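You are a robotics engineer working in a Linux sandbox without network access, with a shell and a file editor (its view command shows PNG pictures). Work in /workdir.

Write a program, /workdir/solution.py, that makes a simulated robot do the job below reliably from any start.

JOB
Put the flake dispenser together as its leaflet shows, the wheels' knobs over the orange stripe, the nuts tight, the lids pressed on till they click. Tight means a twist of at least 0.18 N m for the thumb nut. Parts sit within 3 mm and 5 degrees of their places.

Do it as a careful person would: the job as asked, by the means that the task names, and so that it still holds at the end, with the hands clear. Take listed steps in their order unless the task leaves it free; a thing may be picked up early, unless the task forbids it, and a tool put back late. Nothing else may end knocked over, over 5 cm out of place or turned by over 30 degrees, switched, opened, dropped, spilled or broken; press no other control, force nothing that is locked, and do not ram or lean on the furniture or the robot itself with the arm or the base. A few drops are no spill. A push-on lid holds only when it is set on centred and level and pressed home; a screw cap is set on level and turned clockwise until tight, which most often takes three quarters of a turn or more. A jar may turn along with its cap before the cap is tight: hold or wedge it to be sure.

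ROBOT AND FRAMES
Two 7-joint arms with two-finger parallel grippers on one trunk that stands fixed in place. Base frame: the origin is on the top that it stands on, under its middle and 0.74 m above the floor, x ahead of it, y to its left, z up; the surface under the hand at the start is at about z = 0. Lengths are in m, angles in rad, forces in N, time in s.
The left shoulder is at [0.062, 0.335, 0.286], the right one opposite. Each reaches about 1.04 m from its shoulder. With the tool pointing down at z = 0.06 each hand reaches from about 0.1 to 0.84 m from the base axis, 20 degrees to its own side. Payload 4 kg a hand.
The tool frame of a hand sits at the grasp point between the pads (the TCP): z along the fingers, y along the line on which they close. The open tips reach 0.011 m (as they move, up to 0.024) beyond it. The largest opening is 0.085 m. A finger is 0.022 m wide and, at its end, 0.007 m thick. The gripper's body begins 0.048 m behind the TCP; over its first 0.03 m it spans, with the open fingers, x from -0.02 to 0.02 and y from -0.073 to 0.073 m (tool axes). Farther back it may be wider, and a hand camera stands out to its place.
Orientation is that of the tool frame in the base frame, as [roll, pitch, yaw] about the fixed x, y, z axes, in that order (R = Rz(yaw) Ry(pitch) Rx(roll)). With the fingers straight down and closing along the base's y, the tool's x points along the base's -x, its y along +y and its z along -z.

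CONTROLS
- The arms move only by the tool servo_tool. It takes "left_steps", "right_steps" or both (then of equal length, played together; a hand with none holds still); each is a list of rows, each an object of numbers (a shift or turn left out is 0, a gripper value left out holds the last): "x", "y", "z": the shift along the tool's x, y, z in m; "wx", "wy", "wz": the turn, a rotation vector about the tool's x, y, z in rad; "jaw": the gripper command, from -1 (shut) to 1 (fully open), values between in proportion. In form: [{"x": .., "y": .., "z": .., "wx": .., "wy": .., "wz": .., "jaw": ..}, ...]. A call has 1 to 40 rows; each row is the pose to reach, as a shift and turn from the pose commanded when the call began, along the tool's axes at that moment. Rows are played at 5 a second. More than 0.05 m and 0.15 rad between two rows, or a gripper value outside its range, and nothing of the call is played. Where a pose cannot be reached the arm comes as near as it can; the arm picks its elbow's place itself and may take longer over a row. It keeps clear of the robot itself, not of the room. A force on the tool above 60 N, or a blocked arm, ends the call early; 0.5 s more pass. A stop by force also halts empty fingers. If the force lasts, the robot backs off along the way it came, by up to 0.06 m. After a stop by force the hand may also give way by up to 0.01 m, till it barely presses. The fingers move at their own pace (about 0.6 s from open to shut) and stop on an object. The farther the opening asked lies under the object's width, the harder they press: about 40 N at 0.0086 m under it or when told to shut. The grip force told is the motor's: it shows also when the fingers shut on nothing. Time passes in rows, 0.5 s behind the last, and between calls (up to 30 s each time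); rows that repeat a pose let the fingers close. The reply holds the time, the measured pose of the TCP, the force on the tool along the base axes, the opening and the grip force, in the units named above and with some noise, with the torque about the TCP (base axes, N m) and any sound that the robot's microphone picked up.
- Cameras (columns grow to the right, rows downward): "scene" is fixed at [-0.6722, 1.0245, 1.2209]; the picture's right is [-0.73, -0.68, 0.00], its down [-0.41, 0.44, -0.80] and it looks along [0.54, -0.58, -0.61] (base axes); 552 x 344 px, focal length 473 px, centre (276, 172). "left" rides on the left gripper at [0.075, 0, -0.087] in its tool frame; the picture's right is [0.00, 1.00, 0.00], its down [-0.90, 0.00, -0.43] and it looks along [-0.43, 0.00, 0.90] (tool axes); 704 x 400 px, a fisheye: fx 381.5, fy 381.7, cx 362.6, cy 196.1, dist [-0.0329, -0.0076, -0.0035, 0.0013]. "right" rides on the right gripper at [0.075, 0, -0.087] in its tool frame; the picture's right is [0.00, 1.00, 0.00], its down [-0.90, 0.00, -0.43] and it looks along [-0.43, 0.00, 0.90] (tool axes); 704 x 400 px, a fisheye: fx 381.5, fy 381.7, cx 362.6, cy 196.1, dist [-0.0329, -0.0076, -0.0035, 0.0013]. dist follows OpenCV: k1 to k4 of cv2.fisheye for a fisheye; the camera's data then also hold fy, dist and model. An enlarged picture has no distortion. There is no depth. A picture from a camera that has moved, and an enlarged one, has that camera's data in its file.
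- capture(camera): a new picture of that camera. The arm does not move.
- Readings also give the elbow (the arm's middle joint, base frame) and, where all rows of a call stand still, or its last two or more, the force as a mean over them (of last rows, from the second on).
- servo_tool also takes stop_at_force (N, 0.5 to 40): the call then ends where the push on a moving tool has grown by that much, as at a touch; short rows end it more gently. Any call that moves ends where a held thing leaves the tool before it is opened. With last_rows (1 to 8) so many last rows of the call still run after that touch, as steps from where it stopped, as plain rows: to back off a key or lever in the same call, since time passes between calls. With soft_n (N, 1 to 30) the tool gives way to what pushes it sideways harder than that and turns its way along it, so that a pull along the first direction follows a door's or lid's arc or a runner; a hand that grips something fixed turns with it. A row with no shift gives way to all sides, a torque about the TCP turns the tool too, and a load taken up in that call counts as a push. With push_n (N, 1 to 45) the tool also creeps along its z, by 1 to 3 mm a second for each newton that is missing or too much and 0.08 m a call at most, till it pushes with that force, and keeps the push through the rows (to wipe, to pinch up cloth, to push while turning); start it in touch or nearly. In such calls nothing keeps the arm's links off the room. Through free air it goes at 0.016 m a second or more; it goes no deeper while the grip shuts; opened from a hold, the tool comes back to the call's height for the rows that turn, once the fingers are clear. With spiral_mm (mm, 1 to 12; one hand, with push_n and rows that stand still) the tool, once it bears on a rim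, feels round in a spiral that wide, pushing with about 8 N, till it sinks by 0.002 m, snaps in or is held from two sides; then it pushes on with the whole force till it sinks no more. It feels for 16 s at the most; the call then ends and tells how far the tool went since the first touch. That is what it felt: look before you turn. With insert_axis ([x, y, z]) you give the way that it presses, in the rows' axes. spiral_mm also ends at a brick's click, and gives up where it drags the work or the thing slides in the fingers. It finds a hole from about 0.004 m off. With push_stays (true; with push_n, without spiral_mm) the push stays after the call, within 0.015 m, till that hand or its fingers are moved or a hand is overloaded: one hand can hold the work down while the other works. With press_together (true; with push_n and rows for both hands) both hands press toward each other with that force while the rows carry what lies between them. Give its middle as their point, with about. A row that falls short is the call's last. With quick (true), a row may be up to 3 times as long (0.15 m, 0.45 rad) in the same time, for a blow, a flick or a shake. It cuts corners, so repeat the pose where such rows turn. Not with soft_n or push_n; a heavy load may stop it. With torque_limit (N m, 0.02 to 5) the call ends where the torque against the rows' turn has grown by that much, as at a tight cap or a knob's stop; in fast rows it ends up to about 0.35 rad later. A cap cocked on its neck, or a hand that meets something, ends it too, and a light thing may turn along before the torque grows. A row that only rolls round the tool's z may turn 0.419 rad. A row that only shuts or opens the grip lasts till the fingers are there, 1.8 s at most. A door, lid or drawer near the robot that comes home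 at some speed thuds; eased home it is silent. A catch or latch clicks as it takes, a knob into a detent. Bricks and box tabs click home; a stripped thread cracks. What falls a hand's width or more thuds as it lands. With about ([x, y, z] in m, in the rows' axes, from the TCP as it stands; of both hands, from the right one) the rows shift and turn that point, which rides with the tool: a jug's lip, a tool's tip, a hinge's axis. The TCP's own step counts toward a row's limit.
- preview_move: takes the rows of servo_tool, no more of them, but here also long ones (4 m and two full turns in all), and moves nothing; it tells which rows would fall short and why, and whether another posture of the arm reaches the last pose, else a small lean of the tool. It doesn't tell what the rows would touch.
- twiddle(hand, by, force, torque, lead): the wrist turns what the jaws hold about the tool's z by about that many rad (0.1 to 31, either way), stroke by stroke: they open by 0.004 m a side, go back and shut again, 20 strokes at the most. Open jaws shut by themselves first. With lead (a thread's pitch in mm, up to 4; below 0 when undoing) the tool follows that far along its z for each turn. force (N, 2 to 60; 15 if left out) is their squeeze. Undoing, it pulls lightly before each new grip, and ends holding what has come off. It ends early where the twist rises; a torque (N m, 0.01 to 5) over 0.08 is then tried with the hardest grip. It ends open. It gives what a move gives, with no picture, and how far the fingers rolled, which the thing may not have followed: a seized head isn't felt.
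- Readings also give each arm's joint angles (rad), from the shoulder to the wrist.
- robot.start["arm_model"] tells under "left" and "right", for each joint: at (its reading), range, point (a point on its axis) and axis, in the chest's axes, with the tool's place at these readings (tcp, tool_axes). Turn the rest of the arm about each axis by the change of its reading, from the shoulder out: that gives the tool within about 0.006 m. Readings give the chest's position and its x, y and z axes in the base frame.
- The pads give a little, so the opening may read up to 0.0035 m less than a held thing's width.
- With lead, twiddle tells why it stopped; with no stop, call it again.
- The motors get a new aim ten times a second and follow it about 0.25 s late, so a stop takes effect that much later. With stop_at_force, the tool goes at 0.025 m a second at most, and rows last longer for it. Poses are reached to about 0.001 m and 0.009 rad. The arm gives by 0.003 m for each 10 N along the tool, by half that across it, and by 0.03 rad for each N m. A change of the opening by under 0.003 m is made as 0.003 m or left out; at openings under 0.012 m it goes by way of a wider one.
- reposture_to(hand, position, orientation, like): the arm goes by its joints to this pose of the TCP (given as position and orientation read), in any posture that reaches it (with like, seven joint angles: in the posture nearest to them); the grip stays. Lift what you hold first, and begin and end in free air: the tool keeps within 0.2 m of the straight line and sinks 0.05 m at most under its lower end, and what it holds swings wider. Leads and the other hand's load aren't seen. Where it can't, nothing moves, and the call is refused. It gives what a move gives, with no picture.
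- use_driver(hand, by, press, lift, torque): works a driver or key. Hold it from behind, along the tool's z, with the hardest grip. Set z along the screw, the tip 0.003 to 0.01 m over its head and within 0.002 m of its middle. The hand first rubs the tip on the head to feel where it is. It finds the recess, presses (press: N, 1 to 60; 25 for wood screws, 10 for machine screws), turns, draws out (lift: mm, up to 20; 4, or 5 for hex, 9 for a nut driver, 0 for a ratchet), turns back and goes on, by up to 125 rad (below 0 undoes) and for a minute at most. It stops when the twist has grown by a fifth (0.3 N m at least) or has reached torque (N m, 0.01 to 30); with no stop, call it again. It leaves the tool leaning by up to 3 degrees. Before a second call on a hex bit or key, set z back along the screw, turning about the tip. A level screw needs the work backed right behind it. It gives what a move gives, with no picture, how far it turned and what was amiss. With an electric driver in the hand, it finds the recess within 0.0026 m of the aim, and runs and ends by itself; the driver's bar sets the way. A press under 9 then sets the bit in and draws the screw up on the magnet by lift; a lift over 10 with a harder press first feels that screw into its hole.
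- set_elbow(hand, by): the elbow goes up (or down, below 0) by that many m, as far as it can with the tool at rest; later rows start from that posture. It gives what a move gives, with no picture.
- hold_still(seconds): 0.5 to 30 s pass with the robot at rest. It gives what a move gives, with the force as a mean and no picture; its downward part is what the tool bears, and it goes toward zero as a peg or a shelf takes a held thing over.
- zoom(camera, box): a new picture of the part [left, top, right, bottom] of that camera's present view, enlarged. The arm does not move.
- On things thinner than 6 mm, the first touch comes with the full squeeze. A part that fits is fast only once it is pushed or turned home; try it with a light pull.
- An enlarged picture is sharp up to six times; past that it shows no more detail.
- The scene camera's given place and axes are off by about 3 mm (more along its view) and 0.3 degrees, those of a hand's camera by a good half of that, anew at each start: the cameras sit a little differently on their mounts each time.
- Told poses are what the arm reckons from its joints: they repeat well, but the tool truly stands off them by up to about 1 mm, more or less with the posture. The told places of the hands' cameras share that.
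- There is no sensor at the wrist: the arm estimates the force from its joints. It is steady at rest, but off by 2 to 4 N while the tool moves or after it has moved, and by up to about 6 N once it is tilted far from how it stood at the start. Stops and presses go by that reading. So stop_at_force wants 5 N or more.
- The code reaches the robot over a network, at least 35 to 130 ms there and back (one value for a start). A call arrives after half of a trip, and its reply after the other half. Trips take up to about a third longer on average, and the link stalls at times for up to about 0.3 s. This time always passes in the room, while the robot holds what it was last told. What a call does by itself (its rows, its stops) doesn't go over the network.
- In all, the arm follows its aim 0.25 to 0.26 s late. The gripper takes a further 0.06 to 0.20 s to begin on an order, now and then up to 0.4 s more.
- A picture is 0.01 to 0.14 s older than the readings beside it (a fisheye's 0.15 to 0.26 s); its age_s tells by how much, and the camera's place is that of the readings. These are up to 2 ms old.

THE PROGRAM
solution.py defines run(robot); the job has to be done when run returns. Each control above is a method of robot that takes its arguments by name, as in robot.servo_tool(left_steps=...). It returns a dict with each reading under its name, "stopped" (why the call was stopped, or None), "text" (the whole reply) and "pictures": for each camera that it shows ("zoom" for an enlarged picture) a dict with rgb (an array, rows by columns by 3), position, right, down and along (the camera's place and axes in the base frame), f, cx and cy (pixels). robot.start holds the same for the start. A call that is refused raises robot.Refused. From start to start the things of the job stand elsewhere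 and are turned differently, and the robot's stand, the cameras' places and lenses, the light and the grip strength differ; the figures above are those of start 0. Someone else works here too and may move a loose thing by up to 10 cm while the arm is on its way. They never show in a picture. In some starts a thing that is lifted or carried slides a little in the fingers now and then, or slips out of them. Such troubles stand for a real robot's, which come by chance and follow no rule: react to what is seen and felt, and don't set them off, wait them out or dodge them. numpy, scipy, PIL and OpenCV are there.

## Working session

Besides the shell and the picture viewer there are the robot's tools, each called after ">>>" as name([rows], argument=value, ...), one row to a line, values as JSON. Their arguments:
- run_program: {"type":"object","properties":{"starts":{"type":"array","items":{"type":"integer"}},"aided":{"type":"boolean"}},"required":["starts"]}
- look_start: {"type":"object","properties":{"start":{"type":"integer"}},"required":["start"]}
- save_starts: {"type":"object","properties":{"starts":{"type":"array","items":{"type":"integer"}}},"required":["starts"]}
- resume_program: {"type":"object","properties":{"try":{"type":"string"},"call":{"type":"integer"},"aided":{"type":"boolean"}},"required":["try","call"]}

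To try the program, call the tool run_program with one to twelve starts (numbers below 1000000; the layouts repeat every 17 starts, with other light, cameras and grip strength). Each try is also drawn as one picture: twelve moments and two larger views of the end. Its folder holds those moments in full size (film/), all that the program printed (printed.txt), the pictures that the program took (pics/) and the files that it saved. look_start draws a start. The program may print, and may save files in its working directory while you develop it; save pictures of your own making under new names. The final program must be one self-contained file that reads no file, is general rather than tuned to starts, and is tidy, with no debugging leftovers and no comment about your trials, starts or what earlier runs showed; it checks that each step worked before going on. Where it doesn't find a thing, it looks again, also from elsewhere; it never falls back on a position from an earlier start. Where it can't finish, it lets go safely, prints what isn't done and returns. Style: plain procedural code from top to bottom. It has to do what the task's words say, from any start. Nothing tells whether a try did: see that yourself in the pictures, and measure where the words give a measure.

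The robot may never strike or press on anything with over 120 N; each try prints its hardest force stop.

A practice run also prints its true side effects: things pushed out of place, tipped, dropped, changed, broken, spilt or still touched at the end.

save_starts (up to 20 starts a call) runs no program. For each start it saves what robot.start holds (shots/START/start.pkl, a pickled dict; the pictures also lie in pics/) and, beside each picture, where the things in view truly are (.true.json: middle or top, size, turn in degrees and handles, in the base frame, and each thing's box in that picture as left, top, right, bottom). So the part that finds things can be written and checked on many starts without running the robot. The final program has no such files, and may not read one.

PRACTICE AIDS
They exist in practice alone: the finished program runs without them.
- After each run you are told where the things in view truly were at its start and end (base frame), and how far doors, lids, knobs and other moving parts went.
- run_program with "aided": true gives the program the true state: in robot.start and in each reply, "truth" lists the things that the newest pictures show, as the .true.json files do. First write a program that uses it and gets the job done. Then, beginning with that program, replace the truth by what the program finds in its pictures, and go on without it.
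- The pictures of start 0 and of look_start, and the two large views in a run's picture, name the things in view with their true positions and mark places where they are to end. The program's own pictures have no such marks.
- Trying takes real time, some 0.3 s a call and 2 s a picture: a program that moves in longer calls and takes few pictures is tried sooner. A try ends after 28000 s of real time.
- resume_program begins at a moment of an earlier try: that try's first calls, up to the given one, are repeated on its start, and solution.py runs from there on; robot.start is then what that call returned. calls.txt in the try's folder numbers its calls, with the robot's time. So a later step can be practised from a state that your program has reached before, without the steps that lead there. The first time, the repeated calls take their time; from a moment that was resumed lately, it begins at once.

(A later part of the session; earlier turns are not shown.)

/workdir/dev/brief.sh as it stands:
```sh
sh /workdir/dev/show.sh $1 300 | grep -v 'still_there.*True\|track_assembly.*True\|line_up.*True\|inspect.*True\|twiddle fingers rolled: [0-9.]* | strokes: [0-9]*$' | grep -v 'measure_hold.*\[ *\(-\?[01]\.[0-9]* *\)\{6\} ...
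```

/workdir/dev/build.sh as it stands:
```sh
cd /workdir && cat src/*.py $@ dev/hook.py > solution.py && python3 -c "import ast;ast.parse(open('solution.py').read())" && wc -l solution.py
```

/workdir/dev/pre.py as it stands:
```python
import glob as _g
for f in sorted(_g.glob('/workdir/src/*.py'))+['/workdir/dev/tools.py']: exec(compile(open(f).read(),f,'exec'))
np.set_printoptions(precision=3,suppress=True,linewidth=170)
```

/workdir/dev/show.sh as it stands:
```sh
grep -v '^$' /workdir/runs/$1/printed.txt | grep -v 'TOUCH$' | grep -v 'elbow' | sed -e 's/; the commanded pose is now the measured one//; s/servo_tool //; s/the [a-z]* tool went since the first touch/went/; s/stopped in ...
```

>>> run_program(starts=[207,208,209,214,221,228,229,235])

```text
start 207: the program ran to its end; ended at 2859 s after 937 calls; force stops 0; side effects: none; picture: runs/018_start207/film.png
truly, at the start (base frame, m): dispenser base middle [0.291, 0.006, 0.053], turned 60.0 degrees; crumb catcher middle [0.387, 0.254, 0.014], turned 107.0 degrees; bridge plate middle [0.486, 0.288, 0.022], turned -93.0 degrees; pillar middle [0.359, 0.378, 0.039], turned -170.0 degrees; chute middle [0.356, -0.245, 0.041], turned -93.0 degrees; paddle wheel middle [0.268, -0.26, 0.022], turned -93.0 degrees; hopper middle [0.446, -0.251, 0.054], turned -93.0 degrees; pillar middle [0.306, 0.203, 0.039], turned -93.0 degrees; chute middle [0.345, -0.425, 0.041], turned -93.0 degrees; paddle wheel middle [0.267, -0.34, 0.022], turned -156.0 degrees; hopper middle [0.435, -0.43, 0.054], turned -93.0 degrees; thumb nut middle [0.313, 0.331, 0.012], turned -93.0 degrees; hopper lid middle [0.351, -0.335, 0.021], turned -93.0 degrees; thumb nut middle [0.431, 0.399, 0.012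], turned -62.0 degrees; hopper lid middle [0.44, -0.34, 0.021], turned -93.0 degrees; dispenser leaflet middle [0.634, -0.043, 0.129], turned -94.0 degrees
truly, at the end (base frame, m): 
A plate has slipped out of the fingers and will be fetched again.
A nut has slipped out of the fingers and will be fetched again.
Not done: nut, chute, chute, wheel, wheel, hopper, hopper, lid, lid

start 208: the program ran to its end; ended at 1750 s after 636 calls; force stops 0; side effects: none; picture: runs/018_start208/film.png
truly, at the start (base frame, m): dispenser base middle [0.341, 0.015, 0.057], turned -35.0 degrees; crumb catcher middle [0.347, 0.301, 0.018], turned -84.0 degrees; bridge plate middle [0.437, 0.311, 0.026], turned -84.0 degrees; pillar middle [0.321, 0.41, 0.043], turned 31.0 degrees; chute middle [0.326, -0.306, 0.043], turned 125.0 degrees; paddle wheel middle [0.348, -0.179, 0.025], turned 171.0 degrees; hopper middle [0.497, -0.197, 0.058], turned -83.0 degrees; pillar middle [0.273, 0.197, 0.043], turned -84.0 degrees; chute middle [0.447, -0.499, 0.026], turned -172.0 degrees; paddle wheel middle [0.34, -0.377, 0.025], turned -83.0 degrees; hopper middle [0.518, -0.376, 0.058], turned -83.0 degrees; thumb nut middle [0.259, 0.324, 0.016], turned -84.0 degrees; hopper lid middle [0.418, -0.297, 0.025], turned -83.0 degrees; thumb nut middle [0.291, 0.276, 0.016], turned 166.0 degrees; hopper lid middle [0.507, -0.287, 0.025], turned -83.0 degrees; dispenser leaflet middle [0.63, 0.106, 0.132], turned -83.0 degrees
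truly, at the end (base frame, m): dispenser base middle [0.342, 0.014, 0.057], turned -35.0 degrees; crumb catcher middle [0.343, 0.014, 0.022], turned -35.0 degrees; bridge plate middle [0.342, 0.015, 0.091], turned -35.0 degrees; pillar middle [0.254, 0.076, 0.052], turned -28.0 degrees; chute middle [0.305, 0.041, 0.112], turned -34.0 degrees; paddle wheel middle [0.3, 0.035, 0.117], turned -34.0 degrees; hopper middle [0.379, -0.011, 0.185], turned -35.0 degrees; pillar middle [0.431, -0.047, 0.052], turned -116.0 degrees; chute middle [0.379, -0.011, 0.112], turned -35.0 degrees; paddle wheel middle [0.374, -0.017, 0.117], turned -35.0 degrees; hopper middle [0.306, 0.041, 0.185], turned -34.0 degrees; thumb nut middle [0.254, 0.076, 0.103], turned -101.0 degrees; hopper lid middle [0.379, -0.011, 0.24], turned -35.0 degrees; thumb nut middle [0.431, -0.048, 0.103], turned 125.0 degrees; hopper lid middle [0.306, 0.041, 0.24], turned -34.0 degrees; pillar board middle [0.352, 0.301, 0.011], turned -84.0 degrees

start 209: the program ran to its end; ended at 1956 s after 693 calls; force stops 0; side effects: none; picture: runs/018_start209/film.png
truly, at the start (base frame, m): dispenser base middle [0.373, 0.0, 0.053], turned -75.0 degrees; crumb catcher middle [0.298, 0.286, 0.014], turned 95.0 degrees; bridge plate middle [0.404, 0.3, 0.022], turned -87.0 degrees; pillar middle [0.244, 0.408, 0.039], turned 108.0 degrees; chute middle [0.353, -0.18, 0.022], turned -13.0 degrees; paddle wheel middle [0.262, -0.34, 0.021], turned -32.0 degrees; hopper middle [0.44, -0.282, 0.054], turned -95.0 degrees; pillar middle [0.245, 0.174, 0.039], turned -22.0 degrees; chute middle [0.335, -0.454, 0.041], turned -95.0 degrees; paddle wheel middle [0.25, -0.426,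 0.021], turned -95.0 degrees; hopper middle [0.425, -0.461, 0.054], turned -95.0 degrees; thumb nut middle [0.297, 0.422, 0.012], turned 21.0 degrees; hopper lid middle [0.343, -0.364, 0.021], turned -95.0 degrees; thumb nut middle [0.233, 0.226, 0.012], turned -104.0 degrees; hopper lid middle [0.433, -0.372, 0.021], turned -95.0 degrees; dispenser leaflet middle [0.592, -0.019, 0.128], turned -89.0 degrees
truly, at the end (base frame, m): dispenser base middle [0.374, 0.0, 0.053], turned -75.0 degrees; crumb catcher middle [0.375, 0.001, 0.018], turned 105.0 degrees; bridge plate middle [0.375, 0.0, 0.088], turned -75.0 degrees; pillar middle [0.402, -0.104, 0.049], turned 174.0 degrees; chute middle [0.386, -0.044, 0.109], turned -75.0 degrees; paddle wheel middle [0.358, 0.043, 0.113], turned -75.0 degrees; hopper middle [0.364, 0.044, 0.182], turned -75.0 degrees; pillar middle [0.347, 0.104, 0.049], turned -22.0 degrees; chute middle [0.363, 0.044, 0.109], turned -75.0 degrees; paddle wheel middle [0.379, -0.046, 0.114], turned -75.0 degrees; hopper middle [0.387, -0.044, 0.182], turned -75.0 degrees; thumb nut middle [0.402, -0.104, 0.1], turned 61.0 degrees; hopper lid middle [0.387, -0.044, 0.236], turned -75.0 degrees; thumb nut middle [0.347, 0.105, 0.1], turned -135.0 degrees; hopper lid middle [0.364, 0.044, 0.236], turned -76.0 degrees; hopper board middle [0.343, -0.364, 0.01], turned -95.0 degrees

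start 214: the program ran to its end; ended at 2108 s after 731 calls; force stops 0; side effects: none; picture: runs/018_start214/film.png
truly, at the start (base frame, m): dispenser base middle [0.332, -0.028, 0.057], turned -20.0 degrees; crumb catcher middle [0.328, 0.28, 0.018], turned -84.0 degrees; bridge plate middle [0.417, 0.289, 0.026], turned -84.0 degrees; pillar middle [0.307, 0.386, 0.043], turned -17.0 degrees; chute middle [0.307, -0.298, 0.045], turned -94.0 degrees; paddle wheel middle [0.219, -0.311, 0.025], turned -94.0 degrees; hopper middle [0.397, -0.304, 0.058], turned -94.0 degrees; pillar middle [0.499, 0.157, 0.035], turned -87.0 degrees; chute middle [0.294, -0.477, 0.045], turned -94.0 degrees; paddle wheel middle [0.216, -0.394, 0.025], turned 41.0 degrees; hopper middle [0.384, -0.484, 0.058], turned -94.0 degrees; thumb nut middle [0.375, 0.16, 0.016], turned 94.0 degrees; hopper lid middle [0.301, -0.387, 0.025], turned -94.0 degrees; thumb nut middle [0.322, 0.143, 0.013], turned -141.0 degrees; hopper lid middle [0.39, -0.394, 0.025], turned -94.0 degrees; dispenser leaflet middle [0.589, -0.144, 0.132], turned -100.0 degrees
truly, at the end (base frame, m): dispenser base middle [0.333, -0.027, 0.057], turned -21.0 degrees; crumb catcher middle [0.334, -0.027, 0.022], turned -21.0 degrees; bridge plate middle [0.333, -0.026, 0.092], turned -21.0 degrees; pillar middle [0.433, -0.065, 0.053], turned -83.0 degrees; chute middle [0.375, -0.042, 0.113], turned -20.0 degrees; paddle wheel middle [0.372, -0.05, 0.118], turned -20.0 degrees; hopper middle [0.291, -0.01, 0.186], turned -21.0 degrees; pillar middle [0.232, 0.012, 0.053], turned -119.0 degrees; chute middle [0.291, -0.01, 0.113], turned -21.0 degrees; paddle wheel middle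 [0.289, -0.015, 0.118], turned -21.0 degrees; hopper middle [0.376, -0.042, 0.186], turned -20.0 degrees; thumb nut middle [0.232, 0.011, 0.104], turned 32.0 degrees; hopper lid middle [0.376, -0.042, 0.24], turned -20.0 degrees; thumb nut middle [0.434, -0.065, 0.104], turned 40.0 degrees; hopper lid middle [0.291, -0.01, 0.24], turned -21.0 degrees; hopper board middle [0.301, -0.387, 0.014], turned -94.0 degrees
A plate has slipped out of the fingers and will be fetched again.
A chute has slipped out of the fingers and will be fetched again.

start 221: the program ran to its end; ended at 3273 s after 1115 calls; force stops 0; side effects: none; picture: runs/018_start221/film.png
truly, at the start (base frame, m): dispenser base middle [0.305, 0.023, 0.047], turned -4.0 degrees; crumb catcher middle [0.363, 0.303, 0.008], turned -93.0 degrees; bridge plate middle [0.453, 0.298, 0.016], turned -93.0 degrees; pillar middle [0.367, 0.476, 0.001], turned 6.0 degrees; chute middle [0.349, -0.25, 0.035], turned -89.0 degrees; paddle wheel middle [0.263, -0.271, 0.016], turned -89.0 degrees; hopper middle [0.439, -0.248, 0.048], turned -89.0 degrees; pillar middle [0.438, 0.127, 0.001], turned -177.0 degrees; chute middle [0.273, -0.468, 0.033], turned 180.0 degrees; paddle wheel middle [0.265, -0.411, 0.016], turned -89.0 degrees; hopper middle [0.443, -0.428, 0.048], turned -89.0 degrees; thumb nut middle [0.28, 0.34, 0.006], turned -93.0 degrees; hopper lid middle [0.351, -0.34, 0.015], turned -89.0 degrees; thumb nut middle [0.303, 0.286, 0.006], turned -98.0 degrees; hopper lid middle [0.441, -0.338, 0.015], turned -89.0 degrees; hopper board middle [0.351, -0.34, 0.004], turned -89.0 degrees
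truly, at the end (base frame, m): dispenser base middle [0.306, 0.023, 0.047], turned -5.0 degrees; crumb catcher middle [0.307, 0.022, 0.012], turned -5.0 degrees; bridge plate middle [0.307, 0.023, 0.082], turned -5.0 degrees; pillar middle [0.198, 0.032, 0.043], turned -57.0 degrees; chute middle [0.352, 0.019, 0.103], turned -5.0 degrees; paddle wheel middle [0.297, -0.12, 0.008], turned -91.0 degrees; hopper middle [0.439, -0.248, 0.048], turned -89.0 degrees; pillar middle [0.414, 0.014, 0.043], turned 123.0 degrees; chute middle [0.262, 0.026, 0.103], turned -95.0 degrees; paddle wheel middle [0.265, -0.411, 0.016], turned -89.0 degrees; hopper middle [0.443, -0.428, 0.048], turned -89.0 degrees; thumb nut middle [0.414, 0.014, 0.094], turned -134.0 degrees; hopper lid middle [0.351, -0.34, 0.015], turned -89.0 degrees; thumb nut middle [0.199, 0.032, 0.094], turned -116.0 degrees; hopper lid middle [0.441, -0.338, 0.015], turned -89.0 degrees; hopper board middle [0.351, -0.34, 0.004], turned -89.0 degrees
Not done: wheel, wheel, hopper, hopper, lid, lid

start 228: the program ran to its end; ended at 1751 s after 624 calls; force stops 0; side effects: none; picture: runs/018_start228/film.png
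truly, at the start (base frame, m): dispenser base middle [0.336, -0.024, 0.051], turned 23.0 degrees; crumb catcher middle [0.273, 0.316, 0.012], turned -77.0 degrees; bridge plate middle [0.361, 0.337, 0.02], turned -77.0 degrees; pillar middle [0.237, 0.428, 0.037], turned -116.0 degrees; chute middle [0.382, -0.245, 0.039], turned -84.0 degrees; paddle wheel middle [0.297, -0.274, 0.019], turned -84.0 degrees; hopper middle [0.471, -0.236, 0.052], turned -84.0 degrees; pillar middle [0.252, 0.195, 0.037], turned 12.0 degrees; chute middle [0.401, -0.424, 0.039], turned -84.0 degrees; paddle wheel middle [0.312, -0.414, 0.019], turned -84.0 degrees; hopper middle [0.49, -0.414, 0.052], turned -84.0 degrees; thumb nut middle [0.205, 0.282, 0.01], turned 29.0 degrees; hopper lid middle [0.391, -0.335, 0.019], turned -84.0 degrees; thumb nut middle [0.31, 0.207, 0.01], turned -137.0 degrees; hopper lid middle [0.481, -0.325, 0.019], turned -84.0 degrees; hopper board middle [0.391, -0.335, 0.008], turned -84.0 degrees
truly, at the end (base frame, m): dispenser base middle [0.336, -0.023, 0.051], turned 23.0 degrees; crumb catcher middle [0.337, -0.023, 0.016], turned -157.0 degrees; bridge plate middle [0.335, -0.023, 0.085], turned 23.0 degrees; pillar middle [0.237, -0.065, 0.046], turned -73.0 degrees; chute middle [0.294, -0.041, 0.106], turned 23.0 degrees; paddle wheel middle [0.297, -0.047, 0.111], turned 23.0 degrees; hopper middle [0.377, -0.006, 0.179], turned -67.0 degrees; pillar middle [0.436, 0.019, 0.046], turned -19.0 degrees; chute middle [0.377, -0.006, 0.106], turned 23.0 degrees; paddle wheel middle [0.38, -0.013, 0.111], turned 23.0 degrees; hopper middle [0.295, -0.041, 0.179], turned -67.0 degrees; thumb nut middle [0.237, -0.065, 0.097], turned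 -57.0 degrees; hopper lid middle [0.295, -0.041, 0.234], turned -67.0 degrees; thumb nut middle [0.436, 0.019, 0.097], turned -173.0 degrees; hopper lid middle [0.377, -0.006, 0.234], turned -67.0 degrees; pillar board middle [0.278, 0.317, 0.005], turned -77.0 degrees

start 229: the program ran to its end; ended at 3857 s after 1404 calls; force stops 0; side effects: none; picture: runs/018_start229/film.png
truly, at the start (base frame, m): dispenser base middle [0.281, -0.021, 0.054], turned 178.0 degrees; crumb catcher middle [0.319, 0.278, 0.015], turned -77.0 degrees; bridge plate middle [0.428, 0.263, 0.023], turned -87.0 degrees; pillar middle [0.364, 0.42, 0.032], turned -18.0 degrees; chute middle [0.302, -0.264, 0.042], turned -93.0 degrees; paddle wheel middle [0.214, -0.278, 0.022], turned -93.0 degrees; hopper middle [0.392, -0.269, 0.055], turned -93.0 degrees; pillar middle [0.259, 0.158, 0.04], turned -87.0 degrees; chute middle [0.291, -0.443, 0.042], turned -93.0 degrees; paddle wheel middle [0.205, -0.418, 0.022], turned -93.0 degrees; hopper middle [0.199, -0.499, 0.048], turned -144.0 degrees; thumb nut middle [0.334, 0.139, 0.013], turned -69.0 degrees; hopper lid middle [0.297, -0.353, 0.022], turned -93.0 degrees; thumb nut middle [0.255, 0.22, 0.013], turned -87.0 degrees; hopper lid middle [0.386, -0.359, 0.022], turned -93.0 degrees; dispenser leaflet middle [0.586, -0.098, 0.129], turned -94.0 degrees
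truly, at the end (base frame, m): dispenser base middle [0.281, -0.021, 0.054], turned 178.0 degrees; crumb catcher middle [0.282, -0.022, 0.019], turned 178.0 degrees; bridge plate middle [0.281, -0.021, 0.088], turned -2.0 degrees; pillar middle [0.173, -0.018, 0.049], turned -98.0 degrees; chute middle [0.327, -0.023, 0.109], turned -2.0 degrees; paddle wheel middle [0.237, -0.012, 0.114], turned 178.0 degrees; hopper middle [0.237, -0.019, 0.182], turned -2.0 degrees; pillar middle [0.39, -0.025, 0.049], turned -114.0 degrees; chute middle [0.237, -0.019, 0.109], turned -2.0 degrees; paddle wheel middle [0.327, -0.016, 0.114], turned 178.0 degrees; hopper middle [0.327, -0.023, 0.182], turned -2.0 degrees; thumb nut middle [0.173, -0.018, 0.1], turned -123.0 degrees; hopper lid middle [0.207, -0.404, 0.027], turned 63.0 degrees; thumb nut middle [0.389, -0.024, 0.1], turned -122.0 degrees; hopper lid middle [0.237, -0.019, 0.237], turned -2.0 degrees; hopper board middle [0.296, -0.353, 0.011], turned -93.0 degrees
A lid has slipped out of the fingers and will be fetched again.
Not done: lid

start 235: the program ran to its end; ended at 3218 s after 1061 calls; force stops 0; side effects: none; picture: runs/018_start235/film.png
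truly, at the start (base frame, m): dispenser base middle [0.278, -0.034, 0.053], turned -119.0 degrees; crumb catcher middle [0.302, 0.298, 0.014], turned -83.0 degrees; bridge plate middle [0.392, 0.309, 0.022], turned -83.0 degrees; pillar middle [0.207, 0.382, 0.039], turned -83.0 degrees; chute middle [0.371, -0.24, 0.041], turned -83.0 degrees; paddle wheel middle [0.287, -0.27, 0.022], turned -83.0 degrees; hopper middle [0.46, -0.229, 0.054], turned -83.0 degrees; pillar middle [0.448, 0.305, 0.031], turned -132.0 degrees; chute middle [0.392, -0.418, 0.041], turned -83.0 degrees; paddle wheel middle [0.321, -0.345, 0.022], turned -172.0 degrees; hopper middle [0.485, -0.529, 0.026], turned 97.0 degrees; thumb nut middle [0.232, 0.431, 0.006], turned 172.0 degrees; hopper lid middle [0.381, -0.329, 0.021], turned -83.0 degrees; thumb nut middle [0.253, 0.187, 0.012], turned 16.0 degrees; hopper lid middle [0.471, -0.318, 0.021], turned -83.0 degrees; dispenser leaflet middle [0.608, 0.006, 0.129], turned -84.0 degrees
truly, at the end (base frame, m): dispenser base middle [0.279, -0.034, 0.053], turned -119.0 degrees; crumb catcher middle [0.279, -0.033, 0.018], turned -118.0 degrees; bridge plate middle [0.28, -0.034, 0.088], turned -119.0 degrees; pillar middle [0.227, -0.128, 0.049], turned -81.0 degrees; chute middle [0.371, -0.24, 0.041], turned -83.0 degrees; paddle wheel middle [0.287, -0.27, 0.022], turned -83.0 degrees; hopper middle [0.46, -0.229, 0.054], turned -83.0 degrees; pillar middle [0.331, 0.061, 0.049], turned -173.0 degrees; chute middle [0.392, -0.418, 0.041], turned -83.0 degrees; paddle wheel middle [0.321, -0.345, 0.022], turned -172.0 degrees; hopper middle [0.485, -0.529, 0.026], turned 97.0 degrees; thumb nut middle [0.331, 0.061, 0.1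], turned -121.0 degrees; hopper lid middle [0.381, -0.329, 0.021], turned -83.0 degrees; thumb nut middle [0.282, 0.197, 0.012], turned -157.0 degrees; hopper lid middle [0.471, -0.318, 0.021], turned -83.0 degrees; pillar board middle [0.307, 0.299, 0.007], turned -83.0 degrees
A nut has slipped out of the fingers and will be fetched again.
Not done: nut, chute, chute, wheel, wheel, hopper, hopper, lid, lid
```

View /workdir/runs/018_start207/film.png

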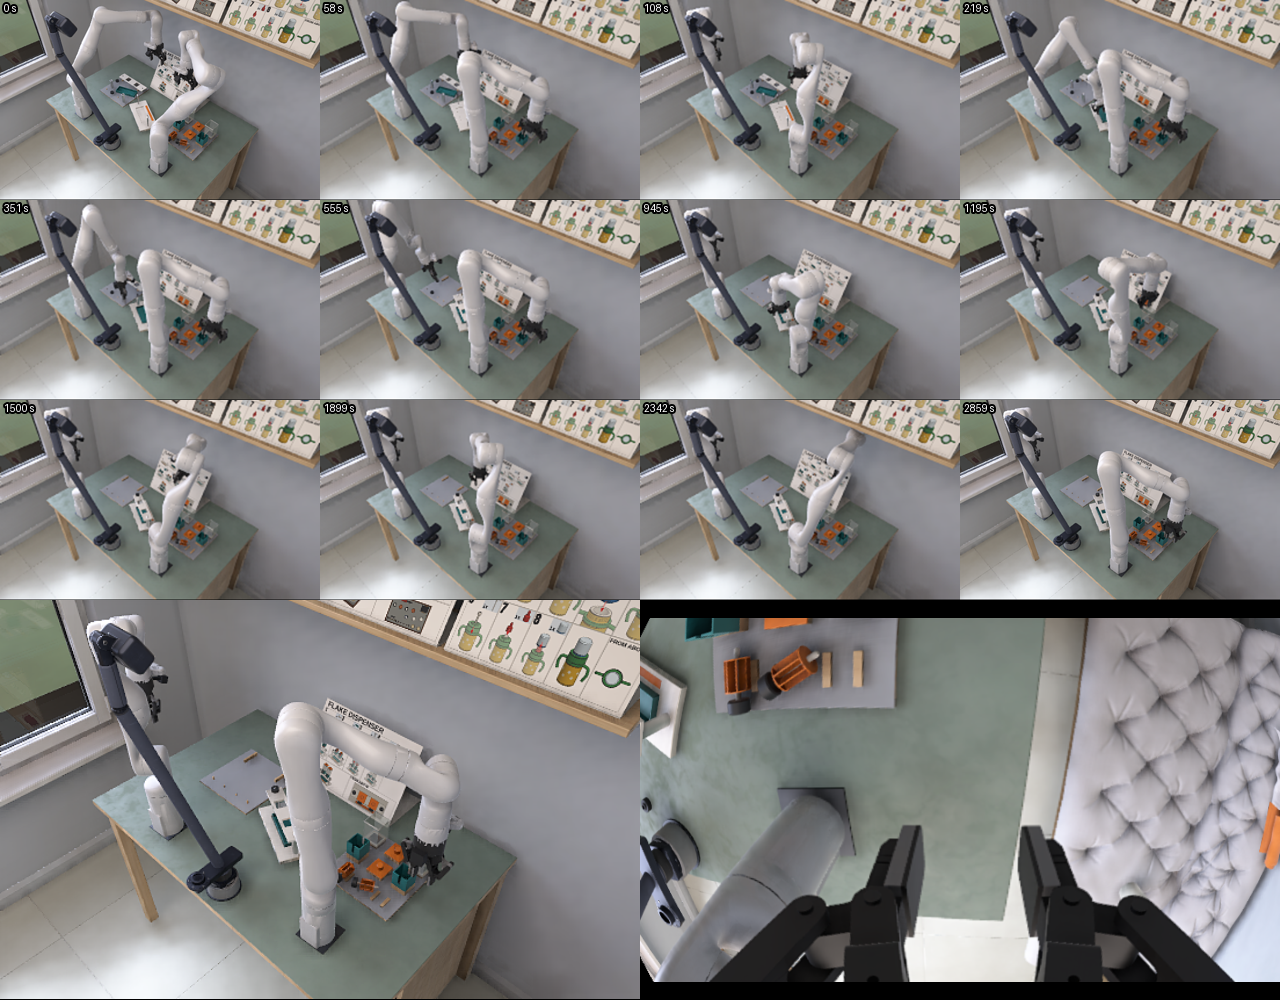

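```bash
cd /workdir; ls runs/018_start207/pics | wc -l; ls runs/018_start207/film; cat dev/pic.py; cat dev/odd.sh
```

```text
608
00_0s.png
01_58s.png
02_108s.png
03_219s.png
04_351s.png
05_555s.png
06_945s.png
07_1195s.png
08_1500s.png
09_1899s.png
10_2342s.png
11_2859s.png
exec(open('dev/pre.py').read())
ims=[]
for a in sys.argv[3:]:
  d,*ns=a.split(':'); d='runs/'+d.replace('s','_start',1); st,log=load_run(d)
  for n in ns:
    bare=n.endswith('b'); n=int(n.strip('b'))
    while 'pic' not in log[n-1]: n-=1
    state_at(log,min(n+1,len(log))); v=run_view(d,log,n)
    items=[(SHAPES[t.kind],t.pose) for t in world.things]+[(SHAPES[r.held],tool_pose(h)@r.hold) for h,r in rig.arms.items() if r.held]
    im=draw(v,[] if bare else items,screens=items); cv2.putText(im,'%s %d'%(d[5:],n),(5,25),0,.8,(0,0,255),2); ims.append(im)
montage(ims,int(sys.argv[1]),'v/a.png',int(sys.argv[2]))
sh /workdir/dev/brief.sh $1 ${2:-0} ${3:-99999} 300 | sed -e 's/\[,\(\[\.,\.\],\?\)*\]//; s/\( \.\)\{2,\}//; s/cpu[0-9]\b//' | grep -v 'build_in.*True\|fasten\|check_tops.*\[\] \[\|reposture.*True\|tighten.*True\|press_home.*True\|heard: snap\|torque ask' | grep -v '\(lower\|sink\|look_at_seat\).*\[ *\(-\?[01]\.[0-9]* *\)\{6\}\]' | sed -e 's/  */ /g; s/\[ /[/g' | cut -c1-${4:-110}
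```

```bash
cd /workdir && sh dev/build.sh && cat dev/brief.sh && for s in 207 221 229 235; do ls runs/018_start$s/pics/*.png | wc -l; done; cat runs/018_start207/pics/$(ls runs/018_start207/pics | head -1) | head -c 600
```

```text
2053 solution.py
sh /workdir/dev/show.sh $1 300 | grep -v 'still_there.*True\|track_assembly.*True\|line_up.*True\|inspect.*True\|twiddle fingers rolled: [0-9.]* | strokes: [0-9]*$' | grep -v 'measure_hold.*\[ *\(-\?[01]\.[0-9]* *\)\{6\}\]' | sed -e 's/ \. -> None//; s/ -> None//; s/ \. / /g; s/out of reach, approached as far as the arm can/OOR/; s/it sank and bears again, or is held from two sides/SANK/' | awk -v a=${2:-0} -v b=${3:-99999} '$1+0>=a && $1+0<=b' | cut -c1-${4:-130}
304
309
433
335
{"position": [0.4605, 0.0892, 0.3657], "right": [-0.0009, 1.0, -0.0009], "down": [0.9026, 0.0012, 0.4306], "along": [0.4306, -0.0004, -0.9026], "f": 381.5, "cx": 362.6, "cy": 196.1, "fy": 381.7, "dist": [-0.0329, -0.0076, -0.0035, 0.0013], "model": "fisheye", "age_s": 0.162}
```

>>> run_program(starts=[207,221,229,235,237,240,241,242])

```text
start 207: the program ran to its end; ended at 1827 s after 656 calls; force stops 0; side effects: none; picture: runs/019_start207/film.png
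truly, at the start (base frame, m): dispenser base middle [0.291, 0.006, 0.053], turned 60.0 degrees; crumb catcher middle [0.387, 0.254, 0.014], turned 107.0 degrees; bridge plate middle [0.486, 0.288, 0.022], turned -93.0 degrees; pillar middle [0.359, 0.378, 0.039], turned -170.0 degrees; chute middle [0.356, -0.245, 0.041], turned -93.0 degrees; paddle wheel middle [0.268, -0.26, 0.022], turned -93.0 degrees; hopper middle [0.446, -0.251, 0.054], turned -93.0 degrees; pillar middle [0.306, 0.203, 0.039], turned -93.0 degrees; chute middle [0.345, -0.425, 0.041], turned -93.0 degrees; paddle wheel middle [0.267, -0.34, 0.022], turned -156.0 degrees; hopper middle [0.435, -0.43, 0.054], turned -93.0 degrees; thumb nut middle [0.313, 0.331, 0.012], turned -93.0 degrees; hopper lid middle [0.351, -0.335, 0.021], turned -93.0 degrees; thumb nut middle [0.431, 0.399, 0.012], turned -62.0 degrees; hopper lid middle [0.44, -0.34, 0.021], turned -93.0 degrees; dispenser leaflet middle [0.634, -0.043, 0.129], turned -94.0 degrees
truly, at the end (base frame, m): dispenser base middle [0.29, 0.005, 0.053], turned 59.0 degrees; crumb catcher middle [0.29, 0.004, 0.018], turned 60.0 degrees; bridge plate middle [0.29, 0.005, 0.088], turned -121.0 degrees; pillar middle [0.345, 0.098, 0.049], turned 138.0 degrees; chute middle [0.313, 0.044, 0.109], turned -121.0 degrees; paddle wheel middle [0.318, 0.041, 0.114], turned 59.0 degrees; hopper middle [0.313, 0.044, 0.182], turned -31.0 degrees; pillar middle [0.235, -0.088, 0.049], turned -129.0 degrees; chute middle [0.267, -0.034, 0.109], turned -121.0 degrees; paddle wheel middle [0.273, -0.037, 0.114], turned 60.0 degrees; hopper middle [0.268, -0.034, 0.182], turned -30.0 degrees; thumb nut middle [0.235, -0.088, 0.1], turned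 -120.0 degrees; hopper lid middle [0.268, -0.034, 0.236], turned -30.0 degrees; thumb nut middle [0.345, 0.098, 0.1], turned -130.0 degrees; hopper lid middle [0.313, 0.044, 0.236], turned -31.0 degrees; hopper board middle [0.351, -0.335, 0.01], turned -93.0 degrees

start 221: the program ran to its end; ended at 3080 s after 1054 calls; force stops 0; side effects: none; picture: runs/019_start221/film.png
truly, at the start (base frame, m): dispenser base middle [0.305, 0.023, 0.047], turned -4.0 degrees; crumb catcher middle [0.363, 0.303, 0.008], turned -93.0 degrees; bridge plate middle [0.453, 0.298, 0.016], turned -93.0 degrees; pillar middle [0.367, 0.476, 0.001], turned 6.0 degrees; chute middle [0.349, -0.25, 0.035], turned -89.0 degrees; paddle wheel middle [0.263, -0.271, 0.016], turned -89.0 degrees; hopper middle [0.439, -0.248, 0.048], turned -89.0 degrees; pillar middle [0.438, 0.127, 0.001], turned -177.0 degrees; chute middle [0.273, -0.468, 0.033], turned 180.0 degrees; paddle wheel middle [0.265, -0.411, 0.016], turned -89.0 degrees; hopper middle [0.443, -0.428, 0.048], turned -89.0 degrees; thumb nut middle [0.28, 0.34, 0.006], turned -93.0 degrees; hopper lid middle [0.351, -0.34, 0.015], turned -89.0 degrees; thumb nut middle [0.303, 0.286, 0.006], turned -98.0 degrees; hopper lid middle [0.441, -0.338, 0.015], turned -89.0 degrees; hopper board middle [0.351, -0.34, 0.004], turned -89.0 degrees
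truly, at the end (base frame, m): dispenser base middle [0.3, 0.022, 0.047], turned -1.0 degrees; crumb catcher middle [0.301, 0.021, 0.012], turned -1.0 degrees; bridge plate middle [0.3, 0.022, 0.082], turned -1.0 degrees; pillar middle [0.193, 0.023, 0.043], turned -54.0 degrees; chute middle [0.344, 0.021, 0.103], turned -1.0 degrees; paddle wheel middle [0.298, -0.119, 0.008], turned 90.0 degrees; hopper middle [0.439, -0.248, 0.048], turned -89.0 degrees; pillar middle [0.408, 0.019, 0.043], turned 125.0 degrees; chute middle [0.254, 0.022, 0.103], turned -91.0 degrees; paddle wheel middle [0.265, -0.411, 0.016], turned -89.0 degrees; hopper middle [0.443, -0.428, 0.048], turned -89.0 degrees; thumb nut middle [0.408, 0.02, 0.094], turned -132.0 degrees; hopper lid middle [0.351, -0.34, 0.015], turned -89.0 degrees; thumb nut middle [0.192, 0.023, 0.094], turned -106.0 degrees; hopper lid middle [0.441, -0.338, 0.015], turned -89.0 degrees; hopper board middle [0.351, -0.34, 0.004], turned -89.0 degrees

start 229: the program ran to its end; ended at 2177 s after 763 calls; force stops 0; side effects: none; picture: runs/019_start229/film.png
truly, at the start (base frame, m): dispenser base middle [0.281, -0.021, 0.054], turned 178.0 degrees; crumb catcher middle [0.319, 0.278, 0.015], turned -77.0 degrees; bridge plate middle [0.428, 0.263, 0.023], turned -87.0 degrees; pillar middle [0.364, 0.42, 0.032], turned -18.0 degrees; chute middle [0.302, -0.264, 0.042], turned -93.0 degrees; paddle wheel middle [0.214, -0.278, 0.022], turned -93.0 degrees; hopper middle [0.392, -0.269, 0.055], turned -93.0 degrees; pillar middle [0.259, 0.158, 0.04], turned -87.0 degrees; chute middle [0.291, -0.443, 0.042], turned -93.0 degrees; paddle wheel middle [0.205, -0.418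, 0.022], turned -93.0 degrees; hopper middle [0.199, -0.499, 0.048], turned -144.0 degrees; thumb nut middle [0.334, 0.139, 0.013], turned -69.0 degrees; hopper lid middle [0.297, -0.353, 0.022], turned -93.0 degrees; thumb nut middle [0.255, 0.22, 0.013], turned -87.0 degrees; hopper lid middle [0.386, -0.359, 0.022], turned -93.0 degrees; dispenser leaflet middle [0.586, -0.098, 0.129], turned -94.0 degrees
truly, at the end (base frame, m): dispenser base middle [0.283, -0.021, 0.054], turned 178.0 degrees; crumb catcher middle [0.282, -0.02, 0.019], turned 178.0 degrees; bridge plate middle [0.282, -0.021, 0.088], turned -2.0 degrees; pillar middle [0.174, -0.018, 0.049], turned -106.0 degrees; chute middle [0.327, -0.022, 0.109], turned -1.0 degrees; paddle wheel middle [0.238, -0.012, 0.114], turned 178.0 degrees; hopper middle [0.238, -0.019, 0.182], turned -1.0 degrees; pillar middle [0.391, -0.024, 0.049], turned -109.0 degrees; chute middle [0.238, -0.02, 0.109], turned -1.0 degrees; paddle wheel middle [0.328, -0.014, 0.114], turned 179.0 degrees; hopper middle [0.328, -0.022, 0.182], turned -1.0 degrees; thumb nut middle [0.175, -0.017, 0.1], turned -144.0 degrees; hopper lid middle [0.328, -0.022, 0.237], turned -91.0 degrees; thumb nut middle [0.391, -0.024, 0.1], turned -135.0 degrees; hopper lid middle [0.238, -0.019, 0.237], turned -1.0 degrees; hopper board middle [0.296, -0.353, 0.011], turned -93.0 degrees

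start 235: the program ran to its end; ended at 1840 s after 659 calls; force stops 0; side effects: none; picture: runs/019_start235/film.png
truly, at the start (base frame, m): dispenser base middle [0.278, -0.034, 0.053], turned -119.0 degrees; crumb catcher middle [0.302, 0.298, 0.014], turned -83.0 degrees; bridge plate middle [0.392, 0.309, 0.022], turned -83.0 degrees; pillar middle [0.207, 0.382, 0.039], turned -83.0 degrees; chute middle [0.371, -0.24, 0.041], turned -83.0 degrees; paddle wheel middle [0.287, -0.27, 0.022], turned -83.0 degrees; hopper middle [0.46, -0.229, 0.054], turned -83.0 degrees; pillar middle [0.448, 0.305, 0.031], turned -132.0 degrees; chute middle [0.392, -0.418, 0.041], turned -83.0 degrees; paddle wheel middle [0.321, -0.345, 0.022], turned -172.0 degrees; hopper middle [0.485, -0.529, 0.026], turned 97.0 degrees; thumb nut middle [0.232, 0.431, 0.006], turned 172.0 degrees; hopper lid middle [0.381, -0.329, 0.021], turned -83.0 degrees; thumb nut middle [0.253, 0.187, 0.012], turned 16.0 degrees; hopper lid middle [0.471, -0.318, 0.021], turned -83.0 degrees; dispenser leaflet middle [0.608, 0.006, 0.129], turned -84.0 degrees
truly, at the end (base frame, m): dispenser base middle [0.279, -0.034, 0.053], turned -119.0 degrees; crumb catcher middle [0.279, -0.034, 0.018], turned -119.0 degrees; bridge plate middle [0.279, -0.034, 0.088], turned -119.0 degrees; pillar middle [0.226, -0.128, 0.049], turned -80.0 degrees; chute middle [0.258, -0.073, 0.109], turned -119.0 degrees; paddle wheel middle [0.295, 0.009, 0.114], turned -119.0 degrees; hopper middle [0.302, 0.005, 0.182], turned -29.0 degrees; pillar middle [0.332, 0.06, 0.049], turned -166.0 degrees; chute middle [0.302, 0.005, 0.109], turned 61.0 degrees; paddle wheel middle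 [0.252, -0.071, 0.114], turned -119.0 degrees; hopper middle [0.259, -0.073, 0.182], turned 151.0 degrees; thumb nut middle [0.227, -0.129, 0.1], turned -152.0 degrees; hopper lid middle [0.259, -0.073, 0.237], turned -29.0 degrees; thumb nut middle [0.332, 0.06, 0.1], turned 31.0 degrees; hopper lid middle [0.302, 0.005, 0.237], turned -29.0 degrees; pillar board middle [0.307, 0.299, 0.007], turned -83.0 degrees

start 237: the program ran to its end; ended at 1470 s after 470 calls; force stops 0; side effects: dispenser wheel0 is still touched; picture: runs/019_start237/film.png
truly, at the start (base frame, m): dispenser base middle [0.338, 0.096, 0.055], turned 172.0 degrees; crumb catcher middle [0.397, 0.314, 0.016], turned -97.0 degrees; bridge plate middle [0.487, 0.303, 0.024], turned -97.0 degrees; pillar middle [0.306, 0.203, 0.041], turned 141.0 degrees; chute middle [0.357, -0.229, 0.043], turned -96.0 degrees; paddle wheel middle [0.269, -0.24, 0.024], turned -96.0 degrees; hopper middle [0.447, -0.238, 0.056], turned -96.0 degrees; pillar middle [0.302, 0.248, 0.041], turned 86.0 degrees; chute middle [0.309, -0.532, 0.024], turned -15.0 degrees; paddle wheel middle [0.254, -0.379, 0.024], turned -96.0 degrees; hopper middle [0.428, -0.417, 0.056], turned -96.0 degrees; thumb nut middle [0.33, 0.34, 0.014], turned -147.0 degrees; hopper lid middle [0.348, -0.319, 0.023], turned -96.0 degrees; thumb nut middle [0.402, 0.437, 0.014], turned -124.0 degrees; hopper lid middle [0.437, -0.328, 0.023], turned -96.0 degrees; hopper board middle [0.348, -0.319, 0.012], turned -96.0 degrees
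truly, at the end (base frame, m): dispenser base middle [0.34, 0.099, 0.055], turned 170.0 degrees; crumb catcher middle [0.341, 0.098, 0.02], turned 170.0 degrees; bridge plate middle [0.34, 0.098, 0.09], turned 170.0 degrees; pillar middle [0.234, 0.118, 0.051], turned 133.0 degrees; chute middle [0.296, 0.106, 0.111], turned -10.0 degrees; paddle wheel middle [0.25, 0.54, 0.268], turned 90.0 degrees; hopper middle [0.447, -0.238, 0.056], turned -96.0 degrees; pillar middle [0.446, 0.08, 0.051], turned 59.0 degrees; chute middle [0.385, 0.09, 0.111], turned 170.0 degrees; paddle wheel middle [0.254, -0.379, 0.024], turned -96.0 degrees; hopper middle [0.428, -0.418, 0.056], turned -96.0 degrees; thumb nut middle [0.447, 0.08, 0.102], turned 140.0 degrees; hopper lid middle [0.348, -0.319, 0.023], turned -96.0 degrees; thumb nut middle [0.234, 0.118, 0.102], turned 151.0 degrees; hopper lid middle [0.437, -0.328, 0.023], turned -96.0 degrees; hopper board middle [0.348, -0.319, 0.012], turned -96.0 degrees

start 240: the program ran to its end; ended at 1756 s after 624 calls; force stops 0; side effects: none; picture: runs/019_start240/film.png
truly, at the start (base frame, m): dispenser base middle [0.335, 0.007, 0.052], turned -13.0 degrees; crumb catcher middle [0.339, 0.219, 0.013], turned 103.0 degrees; bridge plate middle [0.437, 0.334, 0.021], turned -80.0 degrees; pillar middle [0.339, 0.425, 0.038], turned -7.0 degrees; chute middle [0.277, -0.167, 0.038], turned 64.0 degrees; paddle wheel middle [0.283, -0.277, 0.02], turned -10.0 degrees; hopper middle [0.455, -0.213, 0.053], turned -96.0 degrees; pillar middle [0.282, 0.21, 0.038], turned -80.0 degrees; chute middle [0.348, -0.383, 0.04], turned -96.0 degrees; paddle wheel middle [0.263, -0.355, 0.02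], turned -96.0 degrees; hopper middle [0.438, -0.392, 0.053], turned -96.0 degrees; thumb nut middle [0.286, 0.331, 0.011], turned 103.0 degrees; hopper lid middle [0.357, -0.294, 0.02], turned -96.0 degrees; thumb nut middle [0.29, 0.429, 0.011], turned -60.0 degrees; hopper lid middle [0.446, -0.303, 0.02], turned -96.0 degrees; dispenser leaflet middle [0.622, 0.019, 0.127], turned -90.0 degrees
truly, at the end (base frame, m): dispenser base middle [0.335, 0.004, 0.052], turned -14.0 degrees; crumb catcher middle [0.336, 0.003, 0.017], turned 166.0 degrees; bridge plate middle [0.335, 0.004, 0.087], turned -14.0 degrees; pillar middle [0.231, 0.03, 0.048], turned -98.0 degrees; chute middle [0.292, 0.016, 0.108], turned -14.0 degrees; paddle wheel middle [0.29, 0.01, 0.113], turned -14.0 degrees; hopper middle [0.378, -0.006, 0.181], turned -14.0 degrees; pillar middle [0.44, -0.023, 0.048], turned -94.0 degrees; chute middle [0.378, -0.006, 0.108], turned -14.0 degrees; paddle wheel middle [0.376, -0.014, 0.113], turned -13.0 degrees; hopper middle [0.292, 0.016, 0.181], turned -15.0 degrees; thumb nut middle [0.231, 0.03, 0.099], turned 114.0 degrees; hopper lid middle [0.378, -0.006, 0.235], turned -14.0 degrees; thumb nut middle [0.44, -0.023, 0.099], turned -63.0 degrees; hopper lid middle [0.292, 0.016, 0.235], turned -15.0 degrees; pillar board middle [0.354, 0.319, 0.006], turned -80.0 degrees

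start 241: the program ran to its end; ended at 1774 s after 660 calls; force stops 0; side effects: none; picture: runs/019_start241/film.png
truly, at the start (base frame, m): dispenser base middle [0.291, 0.006, 0.052], turned 60.0 degrees; crumb catcher middle [0.387, 0.254, 0.013], turned 107.0 degrees; bridge plate middle [0.486, 0.288, 0.021], turned -93.0 degrees; pillar middle [0.359, 0.378, 0.038], turned -170.0 degrees; chute middle [0.356, -0.245, 0.04], turned -93.0 degrees; paddle wheel middle [0.268, -0.26, 0.021], turned -93.0 degrees; hopper middle [0.446, -0.251, 0.053], turned -93.0 degrees; pillar middle [0.306, 0.203, 0.038], turned -93.0 degrees; chute middle [0.345, -0.425, 0.04], turned -93.0 degrees; paddle wheel middle [0.267, -0.34, 0.021], turned -156.0 degrees; hopper middle [0.435, -0.43, 0.053], turned -93.0 degrees; thumb nut middle [0.313, 0.331, 0.011], turned -93.0 degrees; hopper lid middle [0.351, -0.335, 0.02], turned -93.0 degrees; thumb nut middle [0.431, 0.399, 0.011], turned -62.0 degrees; hopper lid middle [0.44, -0.34, 0.02], turned -93.0 degrees; dispenser leaflet middle [0.634, -0.043, 0.128], turned -94.0 degrees
truly, at the end (base frame, m): dispenser base middle [0.29, 0.006, 0.052], turned 59.0 degrees; crumb catcher middle [0.29, 0.005, 0.017], turned 59.0 degrees; bridge plate middle [0.291, 0.006, 0.087], turned -121.0 degrees; pillar middle [0.346, 0.098, 0.048], turned 123.0 degrees; chute middle [0.315, 0.044, 0.108], turned -121.0 degrees; paddle wheel middle [0.32, 0.042, 0.113], turned 59.0 degrees; hopper middle [0.315, 0.044, 0.181], turned -31.0 degrees; pillar middle [0.235, -0.087, 0.048], turned -130.0 degrees; chute middle [0.268, -0.033, 0.108], turned -120.0 degrees; paddle wheel middle [0.273, -0.036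, 0.113], turned 60.0 degrees; hopper middle [0.268, -0.033, 0.181], turned -30.0 degrees; thumb nut middle [0.235, -0.087, 0.099], turned -117.0 degrees; hopper lid middle [0.268, -0.033, 0.235], turned -30.0 degrees; thumb nut middle [0.346, 0.098, 0.099], turned -147.0 degrees; hopper lid middle [0.315, 0.044, 0.235], turned -31.0 degrees; hopper board middle [0.351, -0.335, 0.009], turned -93.0 degrees

start 242: the program ran to its end; ended at 1850 s after 655 calls; force stops 0; side effects: none; picture: runs/019_start242/film.png
truly, at the start (base frame, m): dispenser base middle [0.341, 0.015, 0.048], turned -35.0 degrees; crumb catcher middle [0.347, 0.301, 0.009], turned -84.0 degrees; bridge plate middle [0.437, 0.311, 0.017], turned -84.0 degrees; pillar middle [0.321, 0.41, 0.034], turned 31.0 degrees; chute middle [0.326, -0.306, 0.034], turned 125.0 degrees; paddle wheel middle [0.348, -0.179, 0.017], turned 171.0 degrees; hopper middle [0.497, -0.197, 0.049], turned -83.0 degrees; pillar middle [0.273, 0.197, 0.034], turned -84.0 degrees; chute middle [0.447, -0.499, 0.017], turned -172.0 degrees; paddle wheel middle [0.34, -0.377, 0.017], turned -83.0 degrees; hopper middle [0.518, -0.376, 0.049], turned -83.0 degrees; thumb nut middle [0.259, 0.324, 0.007], turned -84.0 degrees; hopper lid middle [0.418, -0.297, 0.016], turned -83.0 degrees; thumb nut middle [0.291, 0.276, 0.007], turned 166.0 degrees; hopper lid middle [0.507, -0.287, 0.016], turned -83.0 degrees; dispenser leaflet middle [0.63, 0.106, 0.124], turned -83.0 degrees
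truly, at the end (base frame, m): dispenser base middle [0.34, 0.016, 0.048], turned -35.0 degrees; crumb catcher middle [0.341, 0.016, 0.013], turned 145.0 degrees; bridge plate middle [0.341, 0.016, 0.083], turned -35.0 degrees; pillar middle [0.252, 0.077, 0.044], turned -38.0 degrees; chute middle [0.304, 0.041, 0.104], turned -34.0 degrees; paddle wheel middle [0.299, 0.036, 0.109], turned -34.0 degrees; hopper middle [0.379, -0.01, 0.177], turned -35.0 degrees; pillar middle [0.429, -0.045, 0.044], turned -116.0 degrees; chute middle [0.378, -0.01, 0.104], turned 145.0 degrees; paddle wheel middle [0.374, -0.016, 0.109], turned -35.0 degrees; hopper middle [0.304, 0.041, 0.177], turned -34.0 degrees; thumb nut middle [0.251, 0.077, 0.095], turned -109.0 degrees; hopper lid middle [0.379, -0.01, 0.231], turned -35.0 degrees; thumb nut middle [0.429, -0.045, 0.095], turned 125.0 degrees; hopper lid middle [0.304, 0.041, 0.231], turned -34.0 degrees; pillar board middle [0.352, 0.301, 0.002], turned -84.0 degrees
```

```bash
cd /workdir; F='pick.*True\|twiddle\|dip_in.*True\|SANK\|measure_hold.*/0.[6-9]'; sh dev/odd.sh 019_start237 300 1500 150 | grep -v "$F" | head -70; grep -v '^$' runs/019_start237/printed.txt | tail -12 | cut -c1-200
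```

```text
 389 1248 holding right -> False 
 389 1248 put_down right . -> True 
 389 1248 route right 
 389 1248 travel right -> False 
 389 1248 route right 
 389 1248 travel right -> False 
 389 1248 route right 
 389 1248 travel right -> False 
 390 1251 route right 
 390 1251 travel right -> False 
 390 1251 pick chute@[300 -120 35] plan(right c4 t1/0 w52/72) -> False w 72.1 
 390 1251 route right 
 433 1356 give_up wheel@[269 -240 24] 
 442 1382 search [wheel@[265 -279 25]] cpu10
 442 1382 find_near [269 -240 24] cpu11
 442 1382 inspect wheel@[269 -240 24] left -> False [0. 0. 0. -0. -0. -0.] tilt 90 cpu12
    stopped = call("reposture_to", hand=hand, position=pose[:3, 3].tolist(),
              ~~~~^^^^^^^^^^^^^^^^^^^^^^^^^^^^^^^^^^^^^^^^^^^^^^^^^^^^^^^^^^
                   orientation=Rotation.from_matrix(pose[:3, :3]).as_euler("xyz").tolist(),
                   ^^^^^^^^^^^^^^^^^^^^^^^^^^^^^^^^^^^^^^^^^^^^^^^^^^^^^^^^^^^^^^^^^^^^^^^^
                   like=(rig.arms[hand].senses * posture(hand, pose)).tolist())["stopped"]
                   ^^^^^^^^^^^^^^^^^^^^^^^^^^^^^^^^^^^^^^^^^^^^^^^^^^^^^^^^^^^^
  File "solution.py", line 1998, in call
    extra=[l for l in r['text'].split('\n') if not l.startswith(('stops so far','hardest press','t:','left_','right_','chest','head pan','left joints','right joints')) and control!='zoom' and l!='ever
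                      ~^^^^^^^^
KeyError: 'text'
CRASH
real 1696 s, in calls 1169 s, cpu 210, sim 1469.5
```

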